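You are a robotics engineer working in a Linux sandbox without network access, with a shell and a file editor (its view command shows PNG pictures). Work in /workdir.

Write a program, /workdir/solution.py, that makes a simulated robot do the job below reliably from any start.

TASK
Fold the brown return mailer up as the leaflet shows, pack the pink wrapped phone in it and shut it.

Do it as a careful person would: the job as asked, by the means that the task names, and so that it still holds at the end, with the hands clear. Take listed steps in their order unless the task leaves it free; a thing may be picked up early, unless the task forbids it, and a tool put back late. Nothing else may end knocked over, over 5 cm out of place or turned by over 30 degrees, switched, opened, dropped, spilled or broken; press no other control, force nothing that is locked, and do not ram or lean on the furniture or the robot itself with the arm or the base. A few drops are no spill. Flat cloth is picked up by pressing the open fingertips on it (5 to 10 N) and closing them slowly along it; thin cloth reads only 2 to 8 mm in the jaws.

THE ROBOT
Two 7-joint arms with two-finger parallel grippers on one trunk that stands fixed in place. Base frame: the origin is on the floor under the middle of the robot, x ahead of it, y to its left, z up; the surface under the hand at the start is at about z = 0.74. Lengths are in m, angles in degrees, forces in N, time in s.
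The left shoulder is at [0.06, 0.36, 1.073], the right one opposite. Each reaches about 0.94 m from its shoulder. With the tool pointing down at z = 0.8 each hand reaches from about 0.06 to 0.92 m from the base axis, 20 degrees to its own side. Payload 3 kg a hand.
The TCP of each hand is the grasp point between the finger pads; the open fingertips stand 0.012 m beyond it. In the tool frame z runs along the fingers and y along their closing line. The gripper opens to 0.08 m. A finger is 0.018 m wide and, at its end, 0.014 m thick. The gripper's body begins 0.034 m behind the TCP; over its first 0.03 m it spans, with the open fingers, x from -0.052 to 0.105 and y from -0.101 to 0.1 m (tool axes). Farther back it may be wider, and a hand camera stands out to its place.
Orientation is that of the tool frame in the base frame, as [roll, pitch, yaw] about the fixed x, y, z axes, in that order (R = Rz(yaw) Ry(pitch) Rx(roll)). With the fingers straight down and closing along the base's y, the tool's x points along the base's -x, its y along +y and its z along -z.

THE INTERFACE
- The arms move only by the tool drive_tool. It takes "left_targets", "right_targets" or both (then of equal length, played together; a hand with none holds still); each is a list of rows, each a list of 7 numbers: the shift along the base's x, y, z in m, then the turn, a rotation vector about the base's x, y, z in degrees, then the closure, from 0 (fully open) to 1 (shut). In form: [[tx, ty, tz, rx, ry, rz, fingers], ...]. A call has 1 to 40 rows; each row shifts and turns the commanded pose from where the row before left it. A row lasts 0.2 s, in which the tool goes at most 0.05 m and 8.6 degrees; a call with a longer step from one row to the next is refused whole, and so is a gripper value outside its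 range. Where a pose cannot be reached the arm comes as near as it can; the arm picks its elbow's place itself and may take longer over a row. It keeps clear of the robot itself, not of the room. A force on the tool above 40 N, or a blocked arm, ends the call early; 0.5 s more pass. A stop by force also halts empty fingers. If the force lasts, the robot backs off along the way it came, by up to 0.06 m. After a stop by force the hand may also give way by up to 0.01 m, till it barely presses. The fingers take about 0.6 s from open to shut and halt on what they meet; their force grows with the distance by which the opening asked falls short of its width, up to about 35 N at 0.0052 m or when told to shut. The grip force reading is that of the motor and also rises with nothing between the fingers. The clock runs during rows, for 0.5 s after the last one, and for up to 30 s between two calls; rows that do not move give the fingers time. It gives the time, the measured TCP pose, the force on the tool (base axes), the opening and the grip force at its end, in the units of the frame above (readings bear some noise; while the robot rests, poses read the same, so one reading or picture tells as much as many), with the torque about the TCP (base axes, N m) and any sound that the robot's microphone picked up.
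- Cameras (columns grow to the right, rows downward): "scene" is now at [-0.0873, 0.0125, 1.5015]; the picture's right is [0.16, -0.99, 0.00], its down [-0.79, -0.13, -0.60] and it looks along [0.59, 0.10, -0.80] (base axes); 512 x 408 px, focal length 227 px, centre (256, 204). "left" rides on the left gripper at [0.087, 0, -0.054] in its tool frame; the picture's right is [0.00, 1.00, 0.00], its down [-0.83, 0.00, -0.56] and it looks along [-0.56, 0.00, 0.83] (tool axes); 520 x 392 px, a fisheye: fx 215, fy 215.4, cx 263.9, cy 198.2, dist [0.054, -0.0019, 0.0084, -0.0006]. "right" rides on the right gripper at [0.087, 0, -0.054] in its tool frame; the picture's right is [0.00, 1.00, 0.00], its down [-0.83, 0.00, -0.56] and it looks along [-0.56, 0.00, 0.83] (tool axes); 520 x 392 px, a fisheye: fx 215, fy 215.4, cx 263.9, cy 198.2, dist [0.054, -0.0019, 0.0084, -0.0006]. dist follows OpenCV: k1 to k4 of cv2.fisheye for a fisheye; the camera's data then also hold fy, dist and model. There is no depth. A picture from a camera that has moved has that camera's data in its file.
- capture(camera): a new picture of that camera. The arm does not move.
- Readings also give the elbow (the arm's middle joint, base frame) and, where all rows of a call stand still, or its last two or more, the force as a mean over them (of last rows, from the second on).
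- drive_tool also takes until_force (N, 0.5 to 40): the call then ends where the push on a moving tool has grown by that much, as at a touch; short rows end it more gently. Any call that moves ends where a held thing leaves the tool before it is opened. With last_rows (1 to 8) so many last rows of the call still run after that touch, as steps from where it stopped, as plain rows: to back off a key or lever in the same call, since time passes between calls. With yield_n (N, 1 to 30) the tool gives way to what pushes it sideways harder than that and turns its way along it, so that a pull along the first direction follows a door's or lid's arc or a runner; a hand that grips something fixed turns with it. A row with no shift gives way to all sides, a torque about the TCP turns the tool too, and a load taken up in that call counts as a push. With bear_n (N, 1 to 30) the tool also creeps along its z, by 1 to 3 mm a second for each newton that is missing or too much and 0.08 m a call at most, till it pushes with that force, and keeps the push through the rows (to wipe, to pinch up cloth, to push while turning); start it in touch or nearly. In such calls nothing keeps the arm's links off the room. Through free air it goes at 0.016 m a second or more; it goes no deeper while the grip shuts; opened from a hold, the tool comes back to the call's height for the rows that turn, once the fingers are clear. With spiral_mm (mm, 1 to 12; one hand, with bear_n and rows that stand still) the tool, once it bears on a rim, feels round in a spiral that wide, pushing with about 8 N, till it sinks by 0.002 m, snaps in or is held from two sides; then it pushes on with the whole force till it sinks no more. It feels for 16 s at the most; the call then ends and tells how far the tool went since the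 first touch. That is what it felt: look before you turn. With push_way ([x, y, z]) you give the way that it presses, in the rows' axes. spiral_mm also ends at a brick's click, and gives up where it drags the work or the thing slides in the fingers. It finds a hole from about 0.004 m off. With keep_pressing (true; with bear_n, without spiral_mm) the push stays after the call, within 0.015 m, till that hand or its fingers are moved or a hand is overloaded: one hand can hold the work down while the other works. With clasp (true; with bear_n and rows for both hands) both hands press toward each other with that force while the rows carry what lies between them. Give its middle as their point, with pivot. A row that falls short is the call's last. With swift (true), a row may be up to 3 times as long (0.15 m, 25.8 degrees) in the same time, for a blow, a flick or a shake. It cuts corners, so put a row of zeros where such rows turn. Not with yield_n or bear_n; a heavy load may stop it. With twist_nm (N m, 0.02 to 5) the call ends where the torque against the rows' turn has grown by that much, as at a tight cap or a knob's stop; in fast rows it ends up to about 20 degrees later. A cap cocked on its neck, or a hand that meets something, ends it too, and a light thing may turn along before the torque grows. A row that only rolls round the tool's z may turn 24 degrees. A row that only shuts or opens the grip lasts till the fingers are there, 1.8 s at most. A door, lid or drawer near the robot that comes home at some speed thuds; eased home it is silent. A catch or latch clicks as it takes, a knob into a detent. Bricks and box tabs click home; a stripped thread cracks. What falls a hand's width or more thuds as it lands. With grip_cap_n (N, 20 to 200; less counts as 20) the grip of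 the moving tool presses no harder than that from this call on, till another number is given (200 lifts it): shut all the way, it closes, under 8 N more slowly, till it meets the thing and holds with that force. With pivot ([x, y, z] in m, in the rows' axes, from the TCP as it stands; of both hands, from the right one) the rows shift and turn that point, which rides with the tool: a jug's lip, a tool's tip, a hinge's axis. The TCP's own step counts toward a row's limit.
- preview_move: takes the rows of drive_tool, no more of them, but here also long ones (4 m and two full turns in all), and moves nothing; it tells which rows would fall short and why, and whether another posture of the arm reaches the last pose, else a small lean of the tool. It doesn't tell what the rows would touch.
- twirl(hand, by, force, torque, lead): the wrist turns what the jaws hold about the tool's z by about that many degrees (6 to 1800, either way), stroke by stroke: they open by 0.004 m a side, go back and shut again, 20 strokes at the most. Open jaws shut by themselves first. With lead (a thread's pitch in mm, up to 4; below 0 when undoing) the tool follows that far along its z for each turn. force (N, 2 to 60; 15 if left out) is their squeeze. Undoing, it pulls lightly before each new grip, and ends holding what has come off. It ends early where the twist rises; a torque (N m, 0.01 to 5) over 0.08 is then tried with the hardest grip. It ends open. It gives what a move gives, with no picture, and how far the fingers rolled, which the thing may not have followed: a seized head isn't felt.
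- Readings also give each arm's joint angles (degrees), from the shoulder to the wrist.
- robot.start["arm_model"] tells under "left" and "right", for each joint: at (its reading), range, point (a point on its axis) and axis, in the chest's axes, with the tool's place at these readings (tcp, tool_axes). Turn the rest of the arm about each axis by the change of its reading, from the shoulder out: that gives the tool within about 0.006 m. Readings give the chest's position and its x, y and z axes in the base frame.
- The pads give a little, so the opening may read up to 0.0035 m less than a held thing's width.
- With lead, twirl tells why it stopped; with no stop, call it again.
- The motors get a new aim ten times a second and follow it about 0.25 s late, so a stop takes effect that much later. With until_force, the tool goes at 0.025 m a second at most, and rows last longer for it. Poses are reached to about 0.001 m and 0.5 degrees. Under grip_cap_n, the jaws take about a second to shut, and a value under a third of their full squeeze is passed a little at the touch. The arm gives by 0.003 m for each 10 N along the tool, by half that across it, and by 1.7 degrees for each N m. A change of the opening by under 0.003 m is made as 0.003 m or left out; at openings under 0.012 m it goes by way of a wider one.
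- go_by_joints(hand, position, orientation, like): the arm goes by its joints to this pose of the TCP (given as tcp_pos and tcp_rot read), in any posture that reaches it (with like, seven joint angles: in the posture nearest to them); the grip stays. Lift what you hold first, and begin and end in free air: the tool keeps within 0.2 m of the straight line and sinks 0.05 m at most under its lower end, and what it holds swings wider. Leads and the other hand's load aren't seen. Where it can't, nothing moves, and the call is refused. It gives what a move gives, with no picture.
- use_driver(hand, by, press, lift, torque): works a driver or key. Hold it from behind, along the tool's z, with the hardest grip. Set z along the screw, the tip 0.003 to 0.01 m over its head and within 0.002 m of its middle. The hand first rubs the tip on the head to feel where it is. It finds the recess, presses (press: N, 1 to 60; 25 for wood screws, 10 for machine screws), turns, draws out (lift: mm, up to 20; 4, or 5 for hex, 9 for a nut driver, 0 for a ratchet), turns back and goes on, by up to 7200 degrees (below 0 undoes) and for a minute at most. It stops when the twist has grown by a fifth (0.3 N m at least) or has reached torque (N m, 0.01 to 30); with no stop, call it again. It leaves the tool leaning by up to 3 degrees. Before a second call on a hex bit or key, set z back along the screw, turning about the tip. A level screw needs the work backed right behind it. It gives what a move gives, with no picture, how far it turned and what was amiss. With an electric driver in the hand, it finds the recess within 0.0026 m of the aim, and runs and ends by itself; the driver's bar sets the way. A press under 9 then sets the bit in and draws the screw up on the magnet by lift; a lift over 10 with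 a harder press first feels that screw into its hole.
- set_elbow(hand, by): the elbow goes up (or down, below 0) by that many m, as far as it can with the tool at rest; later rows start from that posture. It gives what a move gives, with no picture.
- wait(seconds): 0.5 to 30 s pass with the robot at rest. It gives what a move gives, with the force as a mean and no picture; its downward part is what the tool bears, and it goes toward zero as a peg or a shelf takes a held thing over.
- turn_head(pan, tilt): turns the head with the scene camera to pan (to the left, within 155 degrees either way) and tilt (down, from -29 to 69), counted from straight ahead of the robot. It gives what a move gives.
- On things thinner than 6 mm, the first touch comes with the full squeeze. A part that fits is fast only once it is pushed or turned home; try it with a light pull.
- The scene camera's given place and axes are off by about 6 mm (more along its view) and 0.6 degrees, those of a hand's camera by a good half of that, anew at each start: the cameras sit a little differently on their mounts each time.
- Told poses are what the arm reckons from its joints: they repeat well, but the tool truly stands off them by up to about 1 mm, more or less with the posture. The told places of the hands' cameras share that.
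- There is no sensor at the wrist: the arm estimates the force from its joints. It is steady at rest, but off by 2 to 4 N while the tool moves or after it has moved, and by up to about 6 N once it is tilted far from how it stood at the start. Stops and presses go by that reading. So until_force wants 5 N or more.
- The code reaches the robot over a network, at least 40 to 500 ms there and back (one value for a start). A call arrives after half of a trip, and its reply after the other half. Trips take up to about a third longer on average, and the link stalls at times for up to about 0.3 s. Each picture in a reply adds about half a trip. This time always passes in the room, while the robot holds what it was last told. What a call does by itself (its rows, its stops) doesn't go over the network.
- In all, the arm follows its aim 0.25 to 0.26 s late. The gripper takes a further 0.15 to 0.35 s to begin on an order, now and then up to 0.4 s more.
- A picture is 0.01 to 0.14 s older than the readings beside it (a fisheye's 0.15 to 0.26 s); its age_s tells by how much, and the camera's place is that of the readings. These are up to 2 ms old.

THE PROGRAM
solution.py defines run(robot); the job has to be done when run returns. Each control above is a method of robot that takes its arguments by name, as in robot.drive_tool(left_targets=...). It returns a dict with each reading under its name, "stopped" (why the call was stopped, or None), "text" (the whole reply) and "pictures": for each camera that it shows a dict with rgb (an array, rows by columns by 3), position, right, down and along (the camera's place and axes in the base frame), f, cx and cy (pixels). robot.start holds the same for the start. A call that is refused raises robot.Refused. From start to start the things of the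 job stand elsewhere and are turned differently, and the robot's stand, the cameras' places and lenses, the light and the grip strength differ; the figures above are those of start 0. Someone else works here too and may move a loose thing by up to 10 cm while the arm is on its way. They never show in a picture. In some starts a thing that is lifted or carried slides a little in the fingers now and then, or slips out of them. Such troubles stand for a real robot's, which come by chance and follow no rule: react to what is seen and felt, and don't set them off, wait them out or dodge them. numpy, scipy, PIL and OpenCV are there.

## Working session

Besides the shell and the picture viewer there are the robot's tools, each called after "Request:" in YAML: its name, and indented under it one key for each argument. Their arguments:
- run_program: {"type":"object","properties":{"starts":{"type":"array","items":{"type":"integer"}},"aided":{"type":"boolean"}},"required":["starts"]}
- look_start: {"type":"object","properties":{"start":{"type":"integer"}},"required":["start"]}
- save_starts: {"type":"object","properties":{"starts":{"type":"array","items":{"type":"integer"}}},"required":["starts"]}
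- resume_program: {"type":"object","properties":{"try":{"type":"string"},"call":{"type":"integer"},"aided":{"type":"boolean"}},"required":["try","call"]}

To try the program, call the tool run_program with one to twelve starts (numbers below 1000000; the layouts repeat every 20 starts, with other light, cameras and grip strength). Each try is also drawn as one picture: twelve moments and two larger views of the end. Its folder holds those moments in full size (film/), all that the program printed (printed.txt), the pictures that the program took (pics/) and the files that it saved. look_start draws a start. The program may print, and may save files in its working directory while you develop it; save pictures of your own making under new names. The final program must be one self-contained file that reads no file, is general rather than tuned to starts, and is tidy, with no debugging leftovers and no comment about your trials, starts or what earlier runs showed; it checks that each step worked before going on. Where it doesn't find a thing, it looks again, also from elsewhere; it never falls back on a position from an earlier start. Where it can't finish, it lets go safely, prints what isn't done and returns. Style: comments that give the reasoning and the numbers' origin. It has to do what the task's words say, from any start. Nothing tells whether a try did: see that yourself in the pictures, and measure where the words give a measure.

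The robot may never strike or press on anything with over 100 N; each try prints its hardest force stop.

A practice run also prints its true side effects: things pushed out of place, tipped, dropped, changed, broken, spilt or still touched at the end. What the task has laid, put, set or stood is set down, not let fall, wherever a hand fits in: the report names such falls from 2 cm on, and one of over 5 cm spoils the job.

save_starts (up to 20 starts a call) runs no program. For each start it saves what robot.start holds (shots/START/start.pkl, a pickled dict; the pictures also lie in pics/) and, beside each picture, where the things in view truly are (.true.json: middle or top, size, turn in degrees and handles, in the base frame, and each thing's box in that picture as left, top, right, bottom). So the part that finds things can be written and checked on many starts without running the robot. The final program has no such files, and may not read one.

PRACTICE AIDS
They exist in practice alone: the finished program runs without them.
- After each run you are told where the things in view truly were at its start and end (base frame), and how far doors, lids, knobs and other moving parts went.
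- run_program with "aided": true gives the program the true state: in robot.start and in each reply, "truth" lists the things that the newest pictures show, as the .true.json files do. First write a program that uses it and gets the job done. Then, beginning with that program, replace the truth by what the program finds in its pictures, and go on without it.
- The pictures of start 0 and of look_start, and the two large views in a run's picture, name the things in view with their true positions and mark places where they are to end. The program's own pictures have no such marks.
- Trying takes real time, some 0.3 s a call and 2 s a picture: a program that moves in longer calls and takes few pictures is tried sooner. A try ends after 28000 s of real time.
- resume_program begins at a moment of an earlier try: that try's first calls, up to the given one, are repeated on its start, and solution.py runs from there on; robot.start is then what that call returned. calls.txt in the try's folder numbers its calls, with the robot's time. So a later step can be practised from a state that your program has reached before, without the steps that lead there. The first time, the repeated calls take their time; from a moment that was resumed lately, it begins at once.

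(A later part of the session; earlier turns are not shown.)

```bash
cd /workdir; cat src/20_card.py src/40_poses.py
```

```text
# ---------------------------------------------------------------------------------------------
# The mailer and the hands as shapes
# ---------------------------------------------------------------------------------------------

# Sizes of the blank, measured in rectified pictures of it. The creases lie at mid thickness.
HALF_CARD = 1.5
HALF_LENGTH = 93.3  # middle of the base to a side wall's crease
HALF_WIDTH = 51.5  # middle of the base to the front or back wall's crease
FRONT_HEIGHT = 44.0
BACK_HEIGHT = 45.0
EAR_CREASE = 90.0
OUTER_HEIGHT, TOP_WIDTH, INNER_HEIGHT = 45.1, 6.8, 41.3  # the three strips of a side wall
SIDE_FLAP = OUTER_HEIGHT + TOP_WIDTH + INNER_HEIGHT
LID_DEPTH = 99.8
WING_CREASE = 82.0
TUCK_DEPTH = 39.0
LID_FLAP = BACK_HEIGHT + LID_DEPTH + TUCK_DEPTH
SIDES = (1, -1)


class Panel(NamedTuple):
    """Its plane has u along its crease and v away from it; way turns the parent's axes to these."""

    parent: str
    crease: tuple
    way: float
    outline: list


def named(part, side):
    return f"{part} {side:+d}"


def mirrored(half):
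    return half + [(-u, v) for u, v in reversed(half)]


def make_panels():
    def strip(half, depth):
        return mirrored([(half, 0), (half, depth)])

    panels = {
        "base": Panel(None, (0, 0), 0, mirrored([(HALF_LENGTH, -HALF_WIDTH), (HALF_LENGTH, HALF_WIDTH)])),
        "front": Panel("base", (0, -HALF_WIDTH), 180, mirrored(
            [(EAR_CREASE, 0), (EAR_CREASE, FRONT_HEIGHT), (11, FRONT_HEIGHT), (7, 37), (2, 34)])),
        "back": Panel("base", (0, HALF_WIDTH), 0, strip(EAR_CREASE, BACK_HEIGHT)),
        "lid": Panel("back", (0, BACK_HEIGHT), 0, strip(WING_CREASE, LID_DEPTH)),
        "tuck": Panel("lid", (0, LID_DEPTH), 0, mirrored(
            [(76, 0), (76, 17), (73, 28), (65, 36), (54, TUCK_DEPTH)])),
    }
    ear = [(1.6, 0), (42.6, 0), (42.6, 22), (28, 46), (1.6, 46)]
    wing = [(1, 0), (93, 0), (81, 34), (42, 34), (20, 23), (8, 13)]
    inner = mirrored([(48, 0), (46, INNER_HEIGHT), (10, INNER_HEIGHT), (9, 46)])
    for s in SIDES:
        outer, top = named("outer", s), named("top", s)
        panels.update({
            outer: Panel("base", (s * HALF_LENGTH, 0), -90 * s, strip(51, OUTER_HEIGHT)),
            top: Panel(outer, (0, OUTER_HEIGHT), 0, strip(50, TOP_WIDTH)),
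            named("inner", s): Panel(top, (0, TOP_WIDTH), 0, inner),
            named("front ear", s): Panel("front", (-s * EAR_CREASE, 0), 90 * s, [(s * u, v) for u, v in ear]),
            named("back ear", s): Panel("back", (s * EAR_CREASE, 0), -90 * s, [(-s * u, v) for u, v in ear]),
            named("wing", s): Panel("lid", (s * WING_CREASE, 0), -90 * s, [(-s * u, v) for u, v in wing]),
        })
    return panels


PANELS = make_panels()
CREASES = list(PANELS)[1:]


def lineage(name):
    return [name] + lineage(PANELS[name].parent) if name else []


def rim_samples(spacing=5.0):
    """Points along every outline: their panel, place and tangent, and the panel's creases."""
    owner, place, tangent = [], [], []
    for index, panel in enumerate(PANELS.values()):
        corners = np.array([vec(u, v) for u, v in panel.outline])
        for a, b in zip(corners, np.roll(corners, -1, axis=0)):
            count = int(np.ceil(np.linalg.norm(b - a) / spacing))
            # The corner itself has no one tangent; it serves only for drawing.
            for share in np.r_[0, (np.arange(count) + 0.5) / count]:
                owner.append(index)
                place.append(a + share * (b - a))
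                tangent.append((b - a) / np.linalg.norm(b - a) * (share > 0))
    return np.array(owner), np.array(place), np.array(tangent)


RIM_OWNER, RIM_PLACE, RIM_TANGENT = rim_samples()
RIM_STARTS = np.flatnonzero(np.diff(RIM_OWNER)) + 1
# MOVES[panel, crease]: whether turning the crease carries the panel along.
MOVES = np.array([[crease in lineage(name) for crease in CREASES] for name in PANELS])


def flat_blank(x, y, yaw, z):
    """A state of the mailer: its pose, how far it rocks about the back crease, each crease's angle."""
    return dict(dict.fromkeys(CREASES, 0.0), x=x, y=y, z=z, yaw=yaw, rock=0.0)


def panel_frames(state):
    """Origins and axes of all panels in the base frame."""
    level = spin(Z, state["yaw"])
    axes = level @ spin(X, state["rock"])
    pivot = vec(0, HALF_WIDTH)
    frames = {"base": (vec(state["x"], state["y"], state["z"] + HALF_CARD) + (level - axes) @ pivot, axes)}
    for name in CREASES:
        panel = PANELS[name]
        origin, axes = frames[panel.parent]
        a, b = panel.way, state[name]
        bend = np.array([[cos(a), -sin(a) * cos(b), sin(a) * sin(b)],
                         [sin(a), cos(a) * cos(b), -cos(a) * sin(b)],
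                         [0, sin(b), cos(b)]])
        frames[name] = (origin + axes @ vec(*panel.crease), axes @ bend)
    origins, axes = zip(*frames.values())
    return np.array(origins), np.array(axes)


def on_panel(state, name, u, v):
    """A point of a panel, in the box frame."""
    origins, axes = panel_frames(dict(state, x=0, y=0, z=0, yaw=0))
    index = list(PANELS).index(name)
    return origins[index] + axes[index] @ vec(u, v)


def rim(state):
    """The rim samples in the base frame, with their tangents and their panels' normals."""
    origins, axes = panel_frames(state)
    own = axes[RIM_OWNER]
    return (origins[RIM_OWNER] + np.einsum("nij,nj->ni", own, RIM_PLACE),
            np.einsum("nij,nj->ni", own, RIM_TANGENT), own[:, :, 2])


def hand_blocks(width):
    """A hand as blocks (low corner, high corner) in its tool frame."""
    half = width / 2
    blocks = [((-32, -102, -100), (32, 102, -44)), ((-22, -102, -44), (22, 102, -34)),  # body
              ((-52, -17, -83), (-26, 17, -42)),  # the box opposite the camera
              ((-50, -50, -270), (50, 50, -100)),  # wrist
              ((-9, half, -6), (9, half + 14, TIP)), ((-9, -half - 14, -6), (9, -half, TIP)),
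              ((-11, half + 2, -34), (11, half + 26, -6)), ((-11, -half - 26, -34), (11, -half - 2, -6)),
              ((30, -18, -80), (105, 18, -44))]  # camera; must stay last
    return np.array(blocks, float)


def block_points(low, high, spacing):
    lines = [np.linspace(a, b, int(np.ceil((b - a) / spacing)) + 1) for a, b in zip(low, high)]
    return np.stack(np.meshgrid(*lines), axis=-1).reshape(-1, 3)


def hand_points(pose):
    return np.vstack([block_points(*block, 35) for block in hand_blocks(pose.w)]) @ pose.R.T + pose.p


def lowest(points, cell=15):
    """Of the points over each cell of the table, the lowest."""
    points = points[np.argsort(points[:, 2])]
    return points[np.unique(np.floor(points[:, :2] / cell), axis=0, return_index=True)[1]]


# ---------------------------------------------------------------------------------------------
# Hand poses for the folds, in the box frame
# ---------------------------------------------------------------------------------------------

LID_CREASE = vec(0, HALF_WIDTH + 0.8, HALF_CARD + BACK_HEIGHT)  # with the back wall at 89 degrees
RIDGE = HALF_CARD + OUTER_HEIGHT  # height of a side wall's upper creases
TRAVEL = 220.0  # at this height the fingertips pass 20 mm over the upright lid and its tuck flap


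def outer_face(crease, flat, fold, angle, radius):
    """A point on the outer face of a flap that has turned by angle from flat toward fold."""
    return (crease + radius * (flat * cos(angle) + fold * sin(angle))
            + HALF_CARD * (flat * sin(angle) - fold * cos(angle)))


def beside(point, outward, lean, width):
    """Both fingers side by side along a crease, their inner lower edge at point."""
    return touching(point, leaning(outward, lean, outward), width, -HALF_FINGER)


def one_finger(point, R, width, which, back=False, corner=0.0):
    """The finger that lies toward which has the end of its pad, or of its back, at point."""
    line = R[:, 1] * np.sign(R[:, 1] @ which)
    return touching(point - line * (width / 2 + FINGER * back), R, width, corner)


def holding(x, y, toward, lean, width):
    """Open fingertips that pin the flat card. 8 mm of overtravel make about 20 N."""
    return touching(vec(x, y, 2 * HALF_CARD - 8.5), leaning(toward, lean, toward), width, HALF_FINGER)


def pinning(pose, height=22):
    return [pose.moved(Z * (height + 9)), pose.moved(Z * 13).slow(8), pose.slow(2.5)]


def sweeping(crease, outward, length, angle, lean, inset, width):
    """Fingers that fold a flap: first its edge rides up their face, then they ride on the flap."""
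    if angle + lean < 90:
        point = outer_face(crease, outward, Z, angle, length) - inset * (outward * sin(lean) + Z * cos(lean))
    else:
        point = outer_face(crease, outward, Z, angle, length - inset)
    return beside(point, outward, lean, width)


# The blank can be caged by its tuck and front edges, or by the ends of its side flaps.
CAGES = (((vec(0, HALF_WIDTH + LID_FLAP), Y), (vec(0, -HALF_WIDTH - FRONT_HEIGHT), -Y)),
         ((vec(HALF_LENGTH + SIDE_FLAP, 0), X), (vec(-HALF_LENGTH - SIDE_FLAP, 0), -X)))


def caging(cage, yaw, gap, height):
    """Both hands at opposite edges of the flat blank. 58 mm straddle the notch and the tabs."""
    edges = sorted(CAGES[cage], key=lambda edge: -(spin(Z, yaw) @ edge[1])[1])
    return {hand: beside(edge + outward * gap + Z * height, outward, 0, 58)
            for hand, (edge, outward) in zip(HANDS, edges)}


def prising(angle, push):
    """A pad pushed against the front edge, lifting base and front wall about the back crease."""
    radius = 2 * HALF_WIDTH + FRONT_HEIGHT - push
    point = vec(25, HALF_WIDTH - radius * cos(angle), 0.8 + radius * sin(angle))
    return one_finger(point, leaning(-Y, 4, -X), 46, -Y)


# The two hands work 22 to 30 mm off the middle on opposite sides, so that their bodies pass.
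FRONT_CREASE = vec(-22, 1 - HALF_WIDTH, HALF_CARD)
BACK_CREASE = vec(-30, HALF_WIDTH, HALF_CARD)


def on_front(angle):
    # Over 26 degrees of lean the camera would meet the table, until the wall has risen.
    return sweeping(FRONT_CREASE, -Y, FRONT_HEIGHT, angle, np.interp(angle, (22, 60, 100, 140, 172), (26, 35, 35, 26, 6)),
                    np.interp(angle, (22, 45, 130), (7, 6, 11)), 70)


def on_back(angle, radius=None):
    """The back wall is raised by way of the lid, which stays in line with it."""
    inset = np.interp(angle, (45, 85, 135), (9, 14, 90)) if radius is None else LID_FLAP - radius
    return sweeping(BACK_CREASE, Y, LID_FLAP, angle, np.interp(angle, (10, 30, 90, 135, 160), (26, 45, 48, 25, 15)),
                    inset, 70)


BACK_HOLD = holding(-160, 0, -X, 22, 72)  # on the near side flap, out of the way of the falling lid


def at_ear(side, wall, out, inward, wall_angle):
    """Shut fingers, laid nearly level to pass under the lid's wing. wall is -1 for the front.

    Their pushing edge is out from the ear's crease along x and inward from it along y.
    """
    height = 23 + HALF_FINGER * sin(58)
    crease = HALF_WIDTH + height / np.tan(np.radians(wall_angle))
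    point = vec(side * (EAR_CREASE + out), wall * (crease - inward + FINGER), height)
    return touching(point, leaning(side * X, 58, Z), 0, HALF_FINGER)


def past_ear(side, wall, out, inward):
    """One finger of the open hand, thin enough to press an ear almost flat on its wall."""
    lean, height = (28, 27) if wall > 0 else (3, 12)  # at the back the hand leans away from the lid
    crease = HALF_WIDTH + 0.15 * height  # the walls stand at about 81 degrees by then
    point = vec(side * (EAR_CREASE + out), wall * (crease - inward), height)
    return one_finger(point, leaning(-Y, lean, -Y), OPEN, -side * X, back=True, corner=-HALF_FINGER * wall)


def ear_hold(side):
    return holding(-100 * side, 0, -Y, 8, 76)


def on_front_wall(x, lean, height, width):
    """Jaws astride the standing front wall, which they will hold at 88 degrees."""
    outward = np.sign(x) * X
    return touching(vec(x, -HALF_WIDTH - 0.7, height), spin(X, 2) @ leaning(outward, lean, outward), width)


def under_side(side, angle):
    return sweeping(vec(side * HALF_LENGTH, -22, HALF_CARD), side * X, SIDE_FLAP, angle,
                    np.interp(angle, (10, 35), (26, 35)), np.interp(angle, (10, 30), (11, 12)), 0)


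def raising_side(side, angle):
    """The back of the inner finger bears 10 mm under the side flap's edge."""
    outward, lean = side * X, np.interp(angle, (20, 50, 80), (15, 12, 0))
    edge = outer_face(vec(side * HALF_LENGTH, 0, HALF_CARD), outward, Z, angle, SIDE_FLAP)
    point = edge - 10 * (outward * sin(lean) + Z * cos(lean))
    return one_finger(point, leaning(outward, lean, -Y), 44, -outward, back=True)


def rolling_side(side, angle):
    """The same finger lays the flap's upper part over the ears."""
    radius = TOP_WIDTH + np.interp(angle, (50, 90), (32, 41))
    point = outer_face(vec(side * HALF_LENGTH, 0, RIDGE), Z, -side * X, angle, radius)
    return one_finger(point, upright(-Y), 44, -side * X, back=True)


def astride_side(side, x, height, width):
    """Jaws astride the side wall, the inner finger's pad at x."""
    return one_finger(vec(side * x, 0, height), upright(-Y), width, -side * X)


def on_lid_top(side, lid, width, above=0):
    """Jaws over the flat tuck flap, down to the lid, at the end whose wing is to be folded."""
    pose = touching(LID_CREASE + vec(55 * side, 0, LID_DEPTH - 2 + above), leaning(-side * X, 4, -side * X), width)
    return pose.turned(spin(X, lid), LID_CREASE)


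def at_wing(side, point, width, back=False):
    """The hand comes in nearly level from the side, astride the upright lid's edge."""
    return one_finger(LID_CREASE + point + Z * 70.5, leaning(side * X, 70, -Z), width, -Y, back, -HALF_FINGER)


def folding_wing(side, angle, radius, width=50):
    """The front finger pushes the wing round with its back, and past 90 degrees with its pad."""
    return at_wing(side, outer_face(side * WING_CREASE * X, side * X, -Y, angle, radius), width, angle <= 90)


def folding_tuck(side, angle, radius):
    """As for a wing, from above, by the hand that is not at that side's wing."""
    point = outer_face(LID_CREASE + vec(25 * side, 0, LID_DEPTH), Z, -Y, angle, radius)
    return one_finger(point, upright(-side * X), 50, -Y, angle <= 90)


def drawing_lid(lid, tuck, gap=-1.5):
    """Fingertips on the bent tuck flap, 8 mm past its crease, draw the lid forward and down."""
    R = leaning(-Y, np.clip(lid - 35, 0, 28), -Y)
    up, back = spin(X, lid) @ Z, spin(X, lid) @ Y
    normal = spin(X, lid + tuck) @ Y
    point = outer_face(LID_CREASE + LID_DEPTH * up, up, -back, tuck, 8)
    return touching(point + normal * (gap + HALF_FINGER * abs(R[:, 0] @ normal)), R, 60)


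def before_tuck(point):
    return beside(point, -Y, 28, 60)


def on_tuck(opening, angle, radius=29):
    """The fingers on the tuck flap, bent by angle, of a lid that stands that far open."""
    along, down = spin(X, 90 - opening) @ Z, -spin(X, 90 - opening) @ Y
    return before_tuck(outer_face(LID_CREASE + LID_DEPTH * along, along, down, angle, radius))


def hooking(hand, opening, lean=36, width=59):
    """One finger behind the back wall, the other on the lid, so that the pushes balance."""
    reach = width * cos(lean) - 1.2
    point = LID_CREASE + vec(0, -reach, reach * np.tan(np.radians(opening)) + HALF_CARD / cos(opening))
    return one_finger(point, leaning(Y, lean, -OUTWARD[hand] * X), width, -Y)


def on_phone(phone, camera, width=OPEN, height=10):
    """Jaws across the phone, in the frame in which it is given."""
    return touching(phone.middle + Z * height, upright(camera), width)


def hand_at(side):
    """With the box facing the robot, its +x end lies to the robot's right."""
    return RIGHT if side > 0 else LEFT
```

```bash
cd /workdir; cat src/60_watch.py src/50_table.py; cat dev/job.py; cat rs.sh mk.sh
```

```text
# ---------------------------------------------------------------------------------------------
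# Keeping track of the mailer and the phone
# ---------------------------------------------------------------------------------------------

# In the base frame: over the leaflets' 265 mm, and out of the head camera's view of the work.
REST = {hand: Pose(vec(430, 380 * OUTWARD[hand], 335), upright(OUTWARD[hand] * Y), OPEN) for hand in HANDS}
PLACE = {"x": 15.0, "y": 15.0, "yaw": 6.0}  # prior standard deviations of the mailer's pose
CAMERAS = ("scene", LEFT, RIGHT)
HEAD_PAN, HEAD_TILT = 8, 56  # toward the middle of both arms' reach


def lookouts(swing):
    """Both hands over the mailer, their cameras swung from the outside toward the robot."""
    cameras = {hand: spin(Z, OUTWARD[hand] * swing) @ Y * OUTWARD[hand] for hand in HANDS}
    return {hand: Pose(vec(0, 160 * OUTWARD[hand], TRAVEL), leaning(camera, 12, camera), OPEN)
            for hand, camera in cameras.items()}


def apart(state, other):
    """How far two poses of the mailer differ; a degree counts as 3 mm, as at its rim."""
    return max(np.hypot(state["x"] - other["x"], state["y"] - other["y"]), 3 * abs(wrap(state["yaw"] - other["yaw"])))


class Watch:
    """Finds the mailer and the phone, and keeps the arms' frame on the mailer."""

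    def __init__(self, robot):
        self.robot, self.arms = robot, Arms(robot)
        self.mounts = {camera: np.zeros(6) for camera in CAMERAS}
        self.table = self.box = self.phone = None
        self.loose = set()  # the creases that may have turned since the last look
        self.views = []

    def capture(self, cameras=CAMERAS):
        hands = {hand: self.arms.reading(hand) for hand in HANDS}
        self.views = [View(camera, self.robot.capture(camera=camera)["pictures"][camera], hands, self.mounts)
                      for camera in cameras]
        return self.views

    def believe(self, state):
        self.box = state
        self.arms.set_frame(state["x"], state["y"], state["yaw"])

    def expect(self, angles):
        """Note what a step should make of these creases, for the next look to check."""
        self.box = dict(self.box, **angles)
        self.loose |= set(angles)

    def fly(self, targets):
        """Straight up, across over the lid, and straight down."""
        self.arms.reach({hand: [self.arms.aimed(hand).at_least(TRAVEL), target.at_least(TRAVEL), target]
                         for hand, target in targets.items()})

    def fly_in_base(self, targets):
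        self.fly({hand: self.arms.to_frame(hand, pose.moved(Z * self.arms.table[hand]))
                  for hand, pose in targets.items()})

    def rest(self, hands=HANDS):
        self.fly_in_base({hand: REST[hand] for hand in hands})

    def look_out(self, swing):
        poses = lookouts(swing)
        middle = rim(self.box)[0].mean(0)
        origin = self.table.best_spot(Needs(0, np.zeros((0, 3)), list(poses.items()), []),
                                      vec(max(middle[0], 400), middle[1]))
        self.fly_in_base({hand: pose.moved(origin) for hand, pose in poses.items()})
        if not swing:
            for hand in HANDS:
                self.arms.unwind(hand)
        return self.capture()

    def survey(self):
        """Find the blank, the phone and the free part of the table, and calibrate the cameras."""
        arms = self.arms
        # The hands may start over a leaflet, so they draw back before they turn.
        arms.set_frame(0, 0, 0)
        arms.reach({hand: [arms.aimed(hand)._replace(p=vec(430, arms.aimed(hand).p[1], 335)), REST[hand]]
                    for hand in HANDS})
        wide = self.find_blank()
        near = self.look_out(0)
        self.believe(fit(near, self.box, PLACE).state)
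        self.feel_table()
        near += self.look_out(90)
        for mount in self.mounts.values():
            mount[:] = 0
        height = np.mean(list(arms.table.values()))
        result = fit(wide + near, dict(self.box, z=height), PLACE, (10, 7, 5, 3, 3, 3, 3), calibrate=True)
        if result.support() < 0.7:
            raise Snag("the blank was moved while it was being measured")
        self.believe(result.state)
        self.map_table(wide + near)

    def find_blank(self):
        views, height = [], self.arms.table[LEFT]
        for pan in (HEAD_PAN, 40, -25):
            self.arms.take(self.robot.turn_head(pan=pan, tilt=HEAD_TILT))
            views += self.capture()
            table = Table(views, height)
            cells = table.cells[::2, ::2][table.things[::2, ::2]]
            cells = cells[views[-3].sample(views[-3].evidence, views[-3].pixels(cells + Z * height)[None])[0] > 0]
            if not len(cells):
                continue
            # The blank fits into its own outline fairly well in three ways, so its edges must decide.
            guesses = [search(views, flat_blank(0, 0, 0, height), cells, sector + np.arange(-12, 13, 6))
                       for sector in range(0, 360, 30)]
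            state = max((fit(views, guess, PLACE, (10, 10, 7, 5)) for guess in guesses), key=Fit.support).state
            result = fit(views, state, PLACE, (10, 7, 5, 3, 3, 3), calibrate=True)
            self.phone = find_phone(views, height)
            if result.support() > 0.6 and self.phone:
                self.believe(result.state)
                self.map_table(views)
                return views
        raise Snag("the flat mailer and the phone are not both to be seen")

    def map_table(self, views):
        self.table = Table(views, self.box["z"])
        self.table.disregard(np.split(rim(self.box)[0], RIM_STARTS), 12)
        self.table.disregard([self.phone.outline()], 20)

    def feel_table(self):
        """Each arm errs by a millimetre, a third of the card's edge; so each touches the card."""
        arms = self.arms
        # On the base panel and the lid, or on the base's two ends, whichever lie more side by side.
        pair = (vec(0, -30), vec(0, 150)) if abs(cos(self.box["yaw"])) > 0.7 else (vec(-90, 20), vec(90, 20))
        poses = {}
        for hand, point in zip(HANDS, sorted(pair, key=lambda point: -(arms.axes @ point)[1])):
            outward = (point - np.mean(pair, axis=0)) / 90
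            poses[hand] = touching(point + 2 * HALF_CARD * Z, leaning(outward, 8, outward), 0, HALF_FINGER)
        self.fly({hand: pose.moved(Z * 60) for hand, pose in poses.items()})
        arms.move({hand: [pose.moved(Z * 20).slow(20)] for hand, pose in poses.items()})
        for height in np.arange(7.5, -16, -2.5):
            arms.move({hand: [pose.moved(Z * height).slow(4)] for hand, pose in poses.items()}, still=1)
            felt = {hand: arms.actual(hand).p[2] - pose.p[2] for hand, pose in poses.items()}
            if min(felt.values()) > height + 2:
                for hand in HANDS:
                    arms.table[hand] += felt[hand] + PAD_GIVE
                return
        raise Snag("the fingers do not meet the card")

    def locate(self, views):
        """Fit the mailer from where it should be, or else from wherever it is found nearby."""
        spread = dict(PLACE, **{crease: 15.0 if crease in self.loose else 2.0 for crease in CREASES})
        loose = [crease for crease in CREASES if crease in self.loose]
        for reach in (40, 140):
            state = search(views, self.box, square(reach, reach / 14), np.linspace(-1, 1, 13) * reach / 4)
            state = fit(views, state, PLACE, (10, 7)).state
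            result = fit(views, scan(views, state, loose), spread)
            if result.support() > 0.7:
                return result
        return None

    def look(self):
        for swing in (0, 60):
            result = self.locate(self.look_out(swing))
            if result:
                self.believe(result.state)
                self.loose.clear()
                self.phone = find_phone(self.views, self.box["z"]) or self.phone
                return
        raise Snag("the mailer is not to be seen where it should be")

    def seek_phone(self):
        """With the right hand high and out of the way; the head turns back afterwards."""
        self.rest([RIGHT])
        for pan in (HEAD_PAN, -25, 40):
            self.arms.take(self.robot.turn_head(pan=pan, tilt=HEAD_TILT))
            phone = find_phone(self.capture(), self.box["z"])
            if phone:
                break
        self.arms.take(self.robot.turn_head(pan=HEAD_PAN, tilt=HEAD_TILT))
        if phone is None:
            raise Snag("the phone is not to be seen")
        return phone

    def approach(self, targets):
        """Fly to just short of the card and make sure, from close by, that it is still there."""
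        self.fly(targets)
        result = fit(self.capture(), self.box, dict(x=3.0, y=3.0, yaw=1.0), (7, 5, 3, 3))
        if result.support() < 0.5 or apart(result.state, self.box) > 6:
            raise Snag("the mailer has been moved")
        self.believe(result.state)

    def carry(self, poses, way, speed, turn):
        """Take hands that hold the mailer along poses (x, y, yaw) of it, at mm and degrees a row."""
        places = [np.array([self.box["x"], self.box["y"], self.box["yaw"]])]
        for place in way:
            change = place - places[-1]
            change[2] = wrap(change[2])
            count = int(np.ceil(max(np.hypot(*change[:2]) / speed, abs(change[2]) / turn)))
            places += list(places[-1] + np.outer(np.arange(1, count + 1) / max(count, 1), change))
        self.arms.set_frame(0, 0, 0)
        self.box = dict(self.box, **dict(zip(PLACE, places[-1])))
        try:
            self.arms.move({hand: [pose.turned(spin(Z, yaw)).moved(vec(x, y)) for x, y, yaw in places]
                            for hand, pose in poses.items()})
        finally:
            self.believe(self.box)


# ---------------------------------------------------------------------------------------------
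# The table: where there is room, and how to get the blank there
# ---------------------------------------------------------------------------------------------

BLANK_MIDDLE = vec(0, 50)  # of the smallest circle round the flat blank; its weight acts near it
BLANK = lowest(rim(flat_blank(0, 0, 0, 0))[0], 20)


class Needs(NamedTuple):
    """What a stretch of work takes, in the box frame."""

    yaw: float
    card: np.ndarray  # points that the card will occupy
    hands: list  # (hand, pose) at their farthest
    borne: list  # places that need the table under them

    def points(self):
        return lowest(np.vstack([self.card] + [hand_points(pose) for _, pose in self.hands])) @ spin(Z, self.yaw).T


def arm_margin(hand, pose, origins):
    """How far a pose, shifted by each origin, is within what the arm can do."""
    # The wrist's centre lies 207 mm behind the TCP and 88 mm off the tool's axis; it can be
    # 215 to 700 mm from the shoulder. The robot keeps its TCP over 215 mm ahead of its own axis.
    flange = origins + pose.p - 207 * pose.R[:, 2] - SHOULDERS[hand]
    axial = flange @ pose.R[:, 2]
    wrist = np.hypot(axial, np.sqrt(np.maximum((flange ** 2).sum(-1) - axial ** 2, 0)) - 88)
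    return np.minimum.reduce([700 - wrist, wrist - 215, origins[:, 0] + pose.p[0] - 215])


class Table:
    """A map from above, of how far each place is from other things and from the table's edge."""

    CELL = 5.0
    CORNER, FAR_CORNER = vec(0, -750), vec(1200, 900)

    def __init__(self, views, height):
        self.shape = tuple(np.round((self.FAR_CORNER - self.CORNER) / self.CELL).astype(int)[1::-1] + 1)
        self.cells = block_points(self.CORNER, self.FAR_CORNER, self.CELL).reshape(*self.shape, 3)
        places = self.cells + Z * height
        # A thing hides the table behind it from one camera, but seldom from all.
        blue = np.zeros(self.shape, bool)
        for view in views:
            blue |= view.sample(np.where(view.hidden, 1, view.brown), view.pixels(places), 1.0) < 0.25
        blue = ndimage.binary_opening(blue, np.ones((3, 3)))
        labels, count = ndimage.label(blue)
        if not count:
            raise Snag("the table is not found")
        sizes = np.bincount(labels[blue])
        top = np.argwhere(sizes[labels] * blue > 0.05 * sizes.max())[:, ::-1].astype(np.int32)
        self.top = cv2.fillConvexPoly(np.zeros(self.shape, np.uint8), cv2.convexHull(top), 1) > 0
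        self.inside = self.signed_distance(self.top)
        self.things = ~blue & (self.inside > 15)  # the edge itself is ragged in the pictures

    def signed_distance(self, mask):
        return (ndimage.distance_transform_edt(mask) - ndimage.distance_transform_edt(~mask)) * self.CELL

    def index(self, points):
        cell = np.round((points[..., :2] - self.CORNER[:2]) / self.CELL).astype(int)
        return np.clip(cell[..., 1], 0, self.shape[0] - 1), np.clip(cell[..., 0], 0, self.shape[1] - 1)

    def distance_from(self, points):
        clear = np.ones(self.shape, bool)
        clear[self.index(points)] = False
        return ndimage.distance_transform_edt(clear) * self.CELL

    def disregard(self, outlines, margin):
        """Take things of the job, given by convex outlines, off the map."""
        mask = np.zeros(self.shape, np.uint8)
        for outline in outlines:
            cv2.fillConvexPoly(mask, cv2.convexHull(np.column_stack(self.index(outline)[::-1]).astype(np.int32)), 1)
        self.things &= ndimage.distance_transform_edt(mask == 0) * self.CELL > margin
        labels, _ = ndimage.label(self.things)
        self.things &= np.bincount(labels.ravel())[labels] > 12  # smaller specks are glints and fringes
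        self.room = self.signed_distance(~self.things)
        # What stands tall, like a leaflet, hides the table up to its far edge. The rest are trays.
        at_far_edge = self.things & (self.inside[self.index(self.cells + 45 * X)] < 0)
        self.headroom = self.signed_distance(~(np.isin(labels, labels[at_far_edge]) & self.things))

    def margin(self, needs, origins):
        """The least clearance, support or reach to spare, with the box frame at each origin."""
        points, turn = needs.points(), spin(Z, needs.yaw)
        cells, height = self.index(origins[:, None] + points), points[:, 2]
        # Trays are under 30 mm high. Tall things taper by a fifth of their height: easels lean more.
        margins = [np.maximum(self.room[cells], height - 30).min(1), (self.headroom[cells] + 0.2 * height).min(1)]
        margins += [self.inside[self.index(origins + turn @ place)] for place in needs.borne]
        margins += [arm_margin(hand, pose.turned(turn), origins) for hand, pose in needs.hands]
        return np.min(margins, axis=0)

    def best_spot(self, needs, liked):
        origins = liked + square(200, 10)
        margin = self.margin(needs, origins)
        best = np.argmax(np.minimum(margin, 25) - 0.04 * np.linalg.norm(origins - liked, axis=1))
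        if margin[best] < -5:
            raise Snag("there is no room on the table to work")
        return origins[best]


def wall_needs():
    """Raising the front and back walls, the lid pointing to the robot's left."""
    hands = [(RIGHT, on_front(20).moved(-25 * Y)), (LEFT, on_back(5).moved(25 * Y)), (RIGHT, BACK_HOLD),
             (RIGHT, prising(0, 0)), (LEFT, on_back(125))]
    # The side flaps sweep a circle when the blank is turned afterwards.
    circle = np.array([spin(Z, -angle) @ vec(x, y) for angle in range(0, 91, 6)
                       for x in (-187, 187) for y in (-46, 46)])
    return Needs(0, np.vstack([BLANK, circle]), hands, [vec(-160, -50), vec(-160, 50), vec(0, 100), vec(60, -60)])


def side_needs():
    """Folding the ears and side walls and packing, the front wall facing the robot."""
    hands = [(RIGHT, on_phone(Phone(vec(0, 0), 0), X))]
    for side in SIDES:
        worker, holder = hand_at(side), hand_at(-side)
        hands += [(worker, under_side(side, 16).moved(side * 25 * X)), (worker, at_ear(side, 1, 58, -20, 85)),
                  (worker, past_ear(side, 1, 34, 20)), (worker, raising_side(side, 22).moved(side * 15 * X)),
                  (holder, ear_hold(side)), (holder, on_front_wall(-42 * side, 22, 25, 48))]
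    card = block_points(vec(-191, -55), vec(191, 55), 20)
    turning = np.array([spin(Z, angle) @ vec(187, y) for angle in range(0, 91, 6) for y in (-46, 46)])
    return Needs(-90, np.vstack([card, turning]), hands, [vec(x, y) for x in (-160, 160) for y in (-60, 60)])


def lid_needs():
    """Creasing the wings and the tuck flap, and shutting the lid."""
    hands = [(LEFT, on_tuck(30, 45).moved(-50 * Y)), (RIGHT, hooking(RIGHT, 30).moved(30 * Y))]
    hands += [(hand_at(side), folding_wing(side, -20, 24).moved(side * 40 * X)) for side in SIDES]
    hands += [(LEFT, on_lid_top(1, -35, 60, 50)), (RIGHT, on_lid_top(-1, -15, 60, 50))]
    card = block_points(vec(-96, -55), vec(96, 55), 20)
    return Needs(-90, card, hands, [vec(x, y) for x in (-100, 100) for y in (-80, 60)])


def plan_slide(table, state, goal):
    """The cheapest way to slide the flat blank to goal, at yaw 0, with changes of cage.

    Returns the first cage, the poses (x, y, yaw) for it, and the poses of the whole way.
    """
    spacing, half, yaws = 15.0, 16, np.arange(0, 360, 7.5)
    size = 2 * half + 1
    middles = goal + BLANK_MIDDLE + square(half * spacing, spacing)
    toll = np.full((len(CAGES), len(yaws), size, size), np.inf)
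    for cage, turn in np.ndindex(toll.shape[:2]):
        axes, poses = spin(Z, yaws[turn]), caging(cage, yaws[turn], 8, 1)
        # The hands stay side by side within 55 degrees, or one arm would reach over the other.
        if abs((axes @ poses[LEFT].R[:, 0])[1]) > cos(55):
            borne = list(BLANK_MIDDLE + square(35, 70))
            margin = table.margin(Needs(yaws[turn], BLANK, list(poses.items()), borne), middles - axes @ BLANK_MIDDLE)
            toll[cage, turn] = 1 + (np.maximum(20 - margin, 0) / 5).reshape(size, size) ** 2
    toll[..., [0, -1], :] = toll[..., [0, -1]] = np.inf
    # In mm of way: a change of cage, 7.5 degrees of turn, a cell along x or y.
    moves = [(0, 1, 300)] + [(axis, by, length) for axis, length in ((1, 20), (2, 15), (3, 15)) for by in (1, -1)]
    cost = np.full(toll.shape, np.inf)
    cost[0, 0, half, half] = 0
    while True:
        options = np.array([np.roll(cost, -by, axis) + length * toll for axis, by, length in moves])
        if not (options.min(0) < cost).any():
            break
        cost = np.minimum(cost, options.min(0))
    middle = vec(state["x"], state["y"]) + spin(Z, state["yaw"]) @ BLANK_MIDDLE
    cell = np.clip(np.round((middle - goal - BLANK_MIDDLE)[:2] / spacing).astype(int) + half, 1, size - 2)
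    turn = int(round(state["yaw"] / 7.5)) % len(yaws)
    first = int(np.argmin((cost + 100 * toll)[:, turn, cell[0], cell[1]]))
    node = [first, turn, *cell]
    if toll[tuple(node)] > 37:  # 10 mm into another thing
        raise Snag("there is no room for the fingers at the blank's edges")
    way, length = [np.r_[middle[:2], state["yaw"]]], None
    while cost[tuple(node)] > 0:
        axis, by, _ = moves[np.argmin(options[(slice(None), *node)])]
        node[axis] = (node[axis] + by) % toll.shape[axis]
        if axis == 0 and length is None:
            length = len(way)
        way.append(np.r_[middles[node[2] * size + node[3], :2], way[-1][2] + wrap(yaws[node[1]] - way[-1][2])])
    way.append(np.r_[(goal + BLANK_MIDDLE)[:2], way[-1][2] - wrap(way[-1][2])])
    way = np.array([np.r_[pose[:2] - (spin(Z, pose[2]) @ BLANK_MIDDLE)[:2], pose[2]] for pose in way])
    # Round the lattice's corners off, keeping both ends.
    stretch = ndimage.uniform_filter1d(np.pad(way[:length], ((1, 1), (0, 0)), "edge"), 3, axis=0, mode="nearest")
    return first, stretch, way


def plan_parking(table, phone, swept):
    """The nearest place for the phone off the swept ground, where the right hand can get at it."""
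    away = table.distance_from(swept)
    origins = phone.middle + square(400, 10)
    best = None
    for yaw in range(150, 301, 30):  # the hand's camera toward the robot or its right
        lying = Phone(vec(0, 0), 0)
        needs = Needs(yaw, lying.outline(), [(RIGHT, on_phone(lying, X))], [vec(-70, 0), vec(70, 0)])
        gap = away[table.index(origins[:, None] + Phone(vec(0, 0), yaw).outline())].min(1)
        margin = np.minimum(table.margin(needs, origins), gap - 10)
        merit = np.minimum(margin, 20) - 0.02 * np.linalg.norm(origins - phone.middle, axis=1)
        if best is None or merit.max() > best[0]:
            best = merit.max(), margin[merit.argmax()], Phone(origins[merit.argmax()], yaw)
    if best[1] < 0:
        raise Snag("there is no room to put the phone aside")
    return best[2]


# ---- development runner ----
import pickle, base64, zlib, traceback
TN={'front':'fwall','back':'bwall','lid':'lid','tuck':'tuck'}
for s_,n_ in((1,'R'),(-1,'L')):
    for a_,b_ in(('outer','out'),('top','top'),('inner','inn'),('front ear','fear'),('back ear','bear'),('wing','wing')): TN[named(a_,s_)]=n_+b_
def truestate(T,box):
    m=T['brown return mailer']; s=dict(box,x=1000*m['centre'][0],y=1000*m['centre'][1],yaw=m['yaw'])
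    for k,n in TN.items():
        if n in T and 'now' in T[n]: s[k]=T[n]['now']
    return s
CHEAT=False; STOP=None; RESUME=None; TRACE=False; RELOOK=False
class Dev(Job):
    def look(self):
        loose=set(self.loose)
        try: super().look()
        except Snag as e:
            print('  look failed',e)
            if not CHEAT: raise
        T=self.robot.T; b=self.box
        if 'brown return mailer' in T:
            t=truestate(T,b)
            print('  look n%d t%.0f'%(self.robot.n-1,self.arms.reply['t']),fi([b[k] for k in PLACE]),'err',fi([b['x']-t['x'],b['y']-t['y'],wrap(b['yaw']-t['yaw'])],1),'s%.2f'%self.support,
                  ' '.join('%s=%d/%d'%(TN[k],round(b[k]),round(t[k])) for k in CREASES if k in loose or abs(b[k]-t[k])>4))
            if CHEAT and (apart(b,t)>4 or max(abs(b[k]-t[k]) for k in CREASES)>8): self.believe(t); self.loose.clear(); print('   cheat')
        else: print('  look n%d t%.0f'%(self.robot.n-1,self.arms.reply['t']),fi([b[k] for k in PLACE]),'s%.2f'%self.support,' '.join('%s=%d'%(TN[k],round(b[k])) for k in CREASES if k in loose))
        if TRACE: print('   ',jt(self.arms))
        self.snap()
    support=0
    def locate(self,views):
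        self.dump('locate',views); r=super().locate(views); self.support=r.support() if r else 0; return r
    def dump(self,tag,views):
        with open('looks.pkl','ab') as f: pickle.dump(dict(tag=tag,n=self.robot.n-1,box=self.box,loose=set(self.loose),mounts={k:v.copy() for k,v in self.mounts.items()}),f)
    def approach(self,targets):
        b=self.box
        try: super().approach(targets)
        finally: self.dump('approach',self.views)
        if 'brown return mailer' in self.robot.T:
            t=truestate(self.robot.T,b); e=lambda b:fi([b['x']-t['x'],b['y']-t['y'],wrap(b['yaw']-t['yaw'])],1)
            if apart(self.box,t)>1.6: print('  glance',e(b),'->',e(self.box))
    def snap(self):
        d={k:v for k,v in self.__dict__.items() if k not in('robot','arms','views','table','spots','phone')}
        d=dict(job=d,table=self.table.__dict__,phone=tuple(self.phone),spots=[(n.yaw,len(n.hands),o) for n,o in self.spots],arms=dict(table=self.arms.table,aim={h:tuple(p) for h,p in self.arms.aim.items()}))
        d['table']={k:v for k,v in d['table'].items() if k in('things','top','shape')}
        pickle.dump(d,open('snap_%d.pkl'%(self.robot.n-1+self.n0),'wb'))
    n0=0
    def restore(self,d):
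        self.__dict__.update(d['job']); self.phone=Phone(*d['phone']); self.believe(self.box)
        tb=self.table=Table.__new__(Table); tb.__dict__.update(d['table']); tb.cells=block_points(tb.CORNER,tb.FAR_CORNER,tb.CELL).reshape(*tb.shape,3); tb.inside=tb.signed_distance(tb.top); tb.disregard([vec(0,-750)[None]],1)
        N={(n.yaw,len(n.hands)):n for n in(wall_needs(),side_needs(),lid_needs())}; self.spots=[(N[y,k],o) for y,k,o in d['spots']]
        self.arms.table=d['arms']['table']; self.arms.aim={h:Pose(*p) for h,p in d['arms']['aim'].items()}
    def until(self,what,done,step,**kw):
        self.stage=getattr(self,'stage',0)+1
        if self.stage<self.skip: return
        if STOP and self.stage>STOP: raise SystemExit
        print(self.stage,what); super().until(what,done,step,**kw)
        if self.stage==1: print('  spots',[fi(o[:2]) for n,o in self.spots],'tab',fi(self.arms.table.values(),1)); self.snap()
    skip=0
def run(robot):
    robot=Spy(robot); job=Dev(robot)
    if RESUME:
        d=pickle.loads(zlib.decompress(base64.b64decode(RESUME[1]))); job.restore(d); job.skip=job.stage; job.stage=0; job.n0=RESUME[0]
        k=3-len(job.spots); job.spots=[job.spots[0]]*k+job.spots
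    try:
        if RESUME and RELOOK: job.look()
        job.run(); print('DONE')
    except SystemExit: pass
    except (Snag,robot.Refused) as e: print('NOT DONE',job.undone,e); job.let_go()
    except Exception: print(traceback.format_exc()[-900:])
    print('t',job.arms.reply['t'],jt(job.arms))
#!/bin/bash
# usage: rs.sh run call "flags" [extra dev files] : builds a solution that resumes from runs/run/snap_call.pkl
cd /workdir
python3 - "$1" "$2" "$3" <<'P'
import sys,glob,zlib,base64
f=glob.glob('runs/%s*/snap_%s.pkl'%(sys.argv[1],sys.argv[2]))[0]
open('dev/c1.py','w').write('RESUME=(%s,"%s")\n%s\n'%(sys.argv[2],base64.b64encode(zlib.compress(open(f,'rb').read())).decode(),sys.argv[3]))
print(f)
P
shift 3
./mk.sh dev/job.py dev/c1.py "$@"
#!/bin/bash
# usage: mk.sh [devfile...]  : builds solution.py from src/ (+ dev hooks)
cd /workdir
if [ $# -eq 0 ]; then cat src/*.py > solution.py; else cat src/*.py dev/hook.py "$@" > solution.py; fi
python3 -m py_compile solution.py && echo built $(wc -l < solution.py)
```

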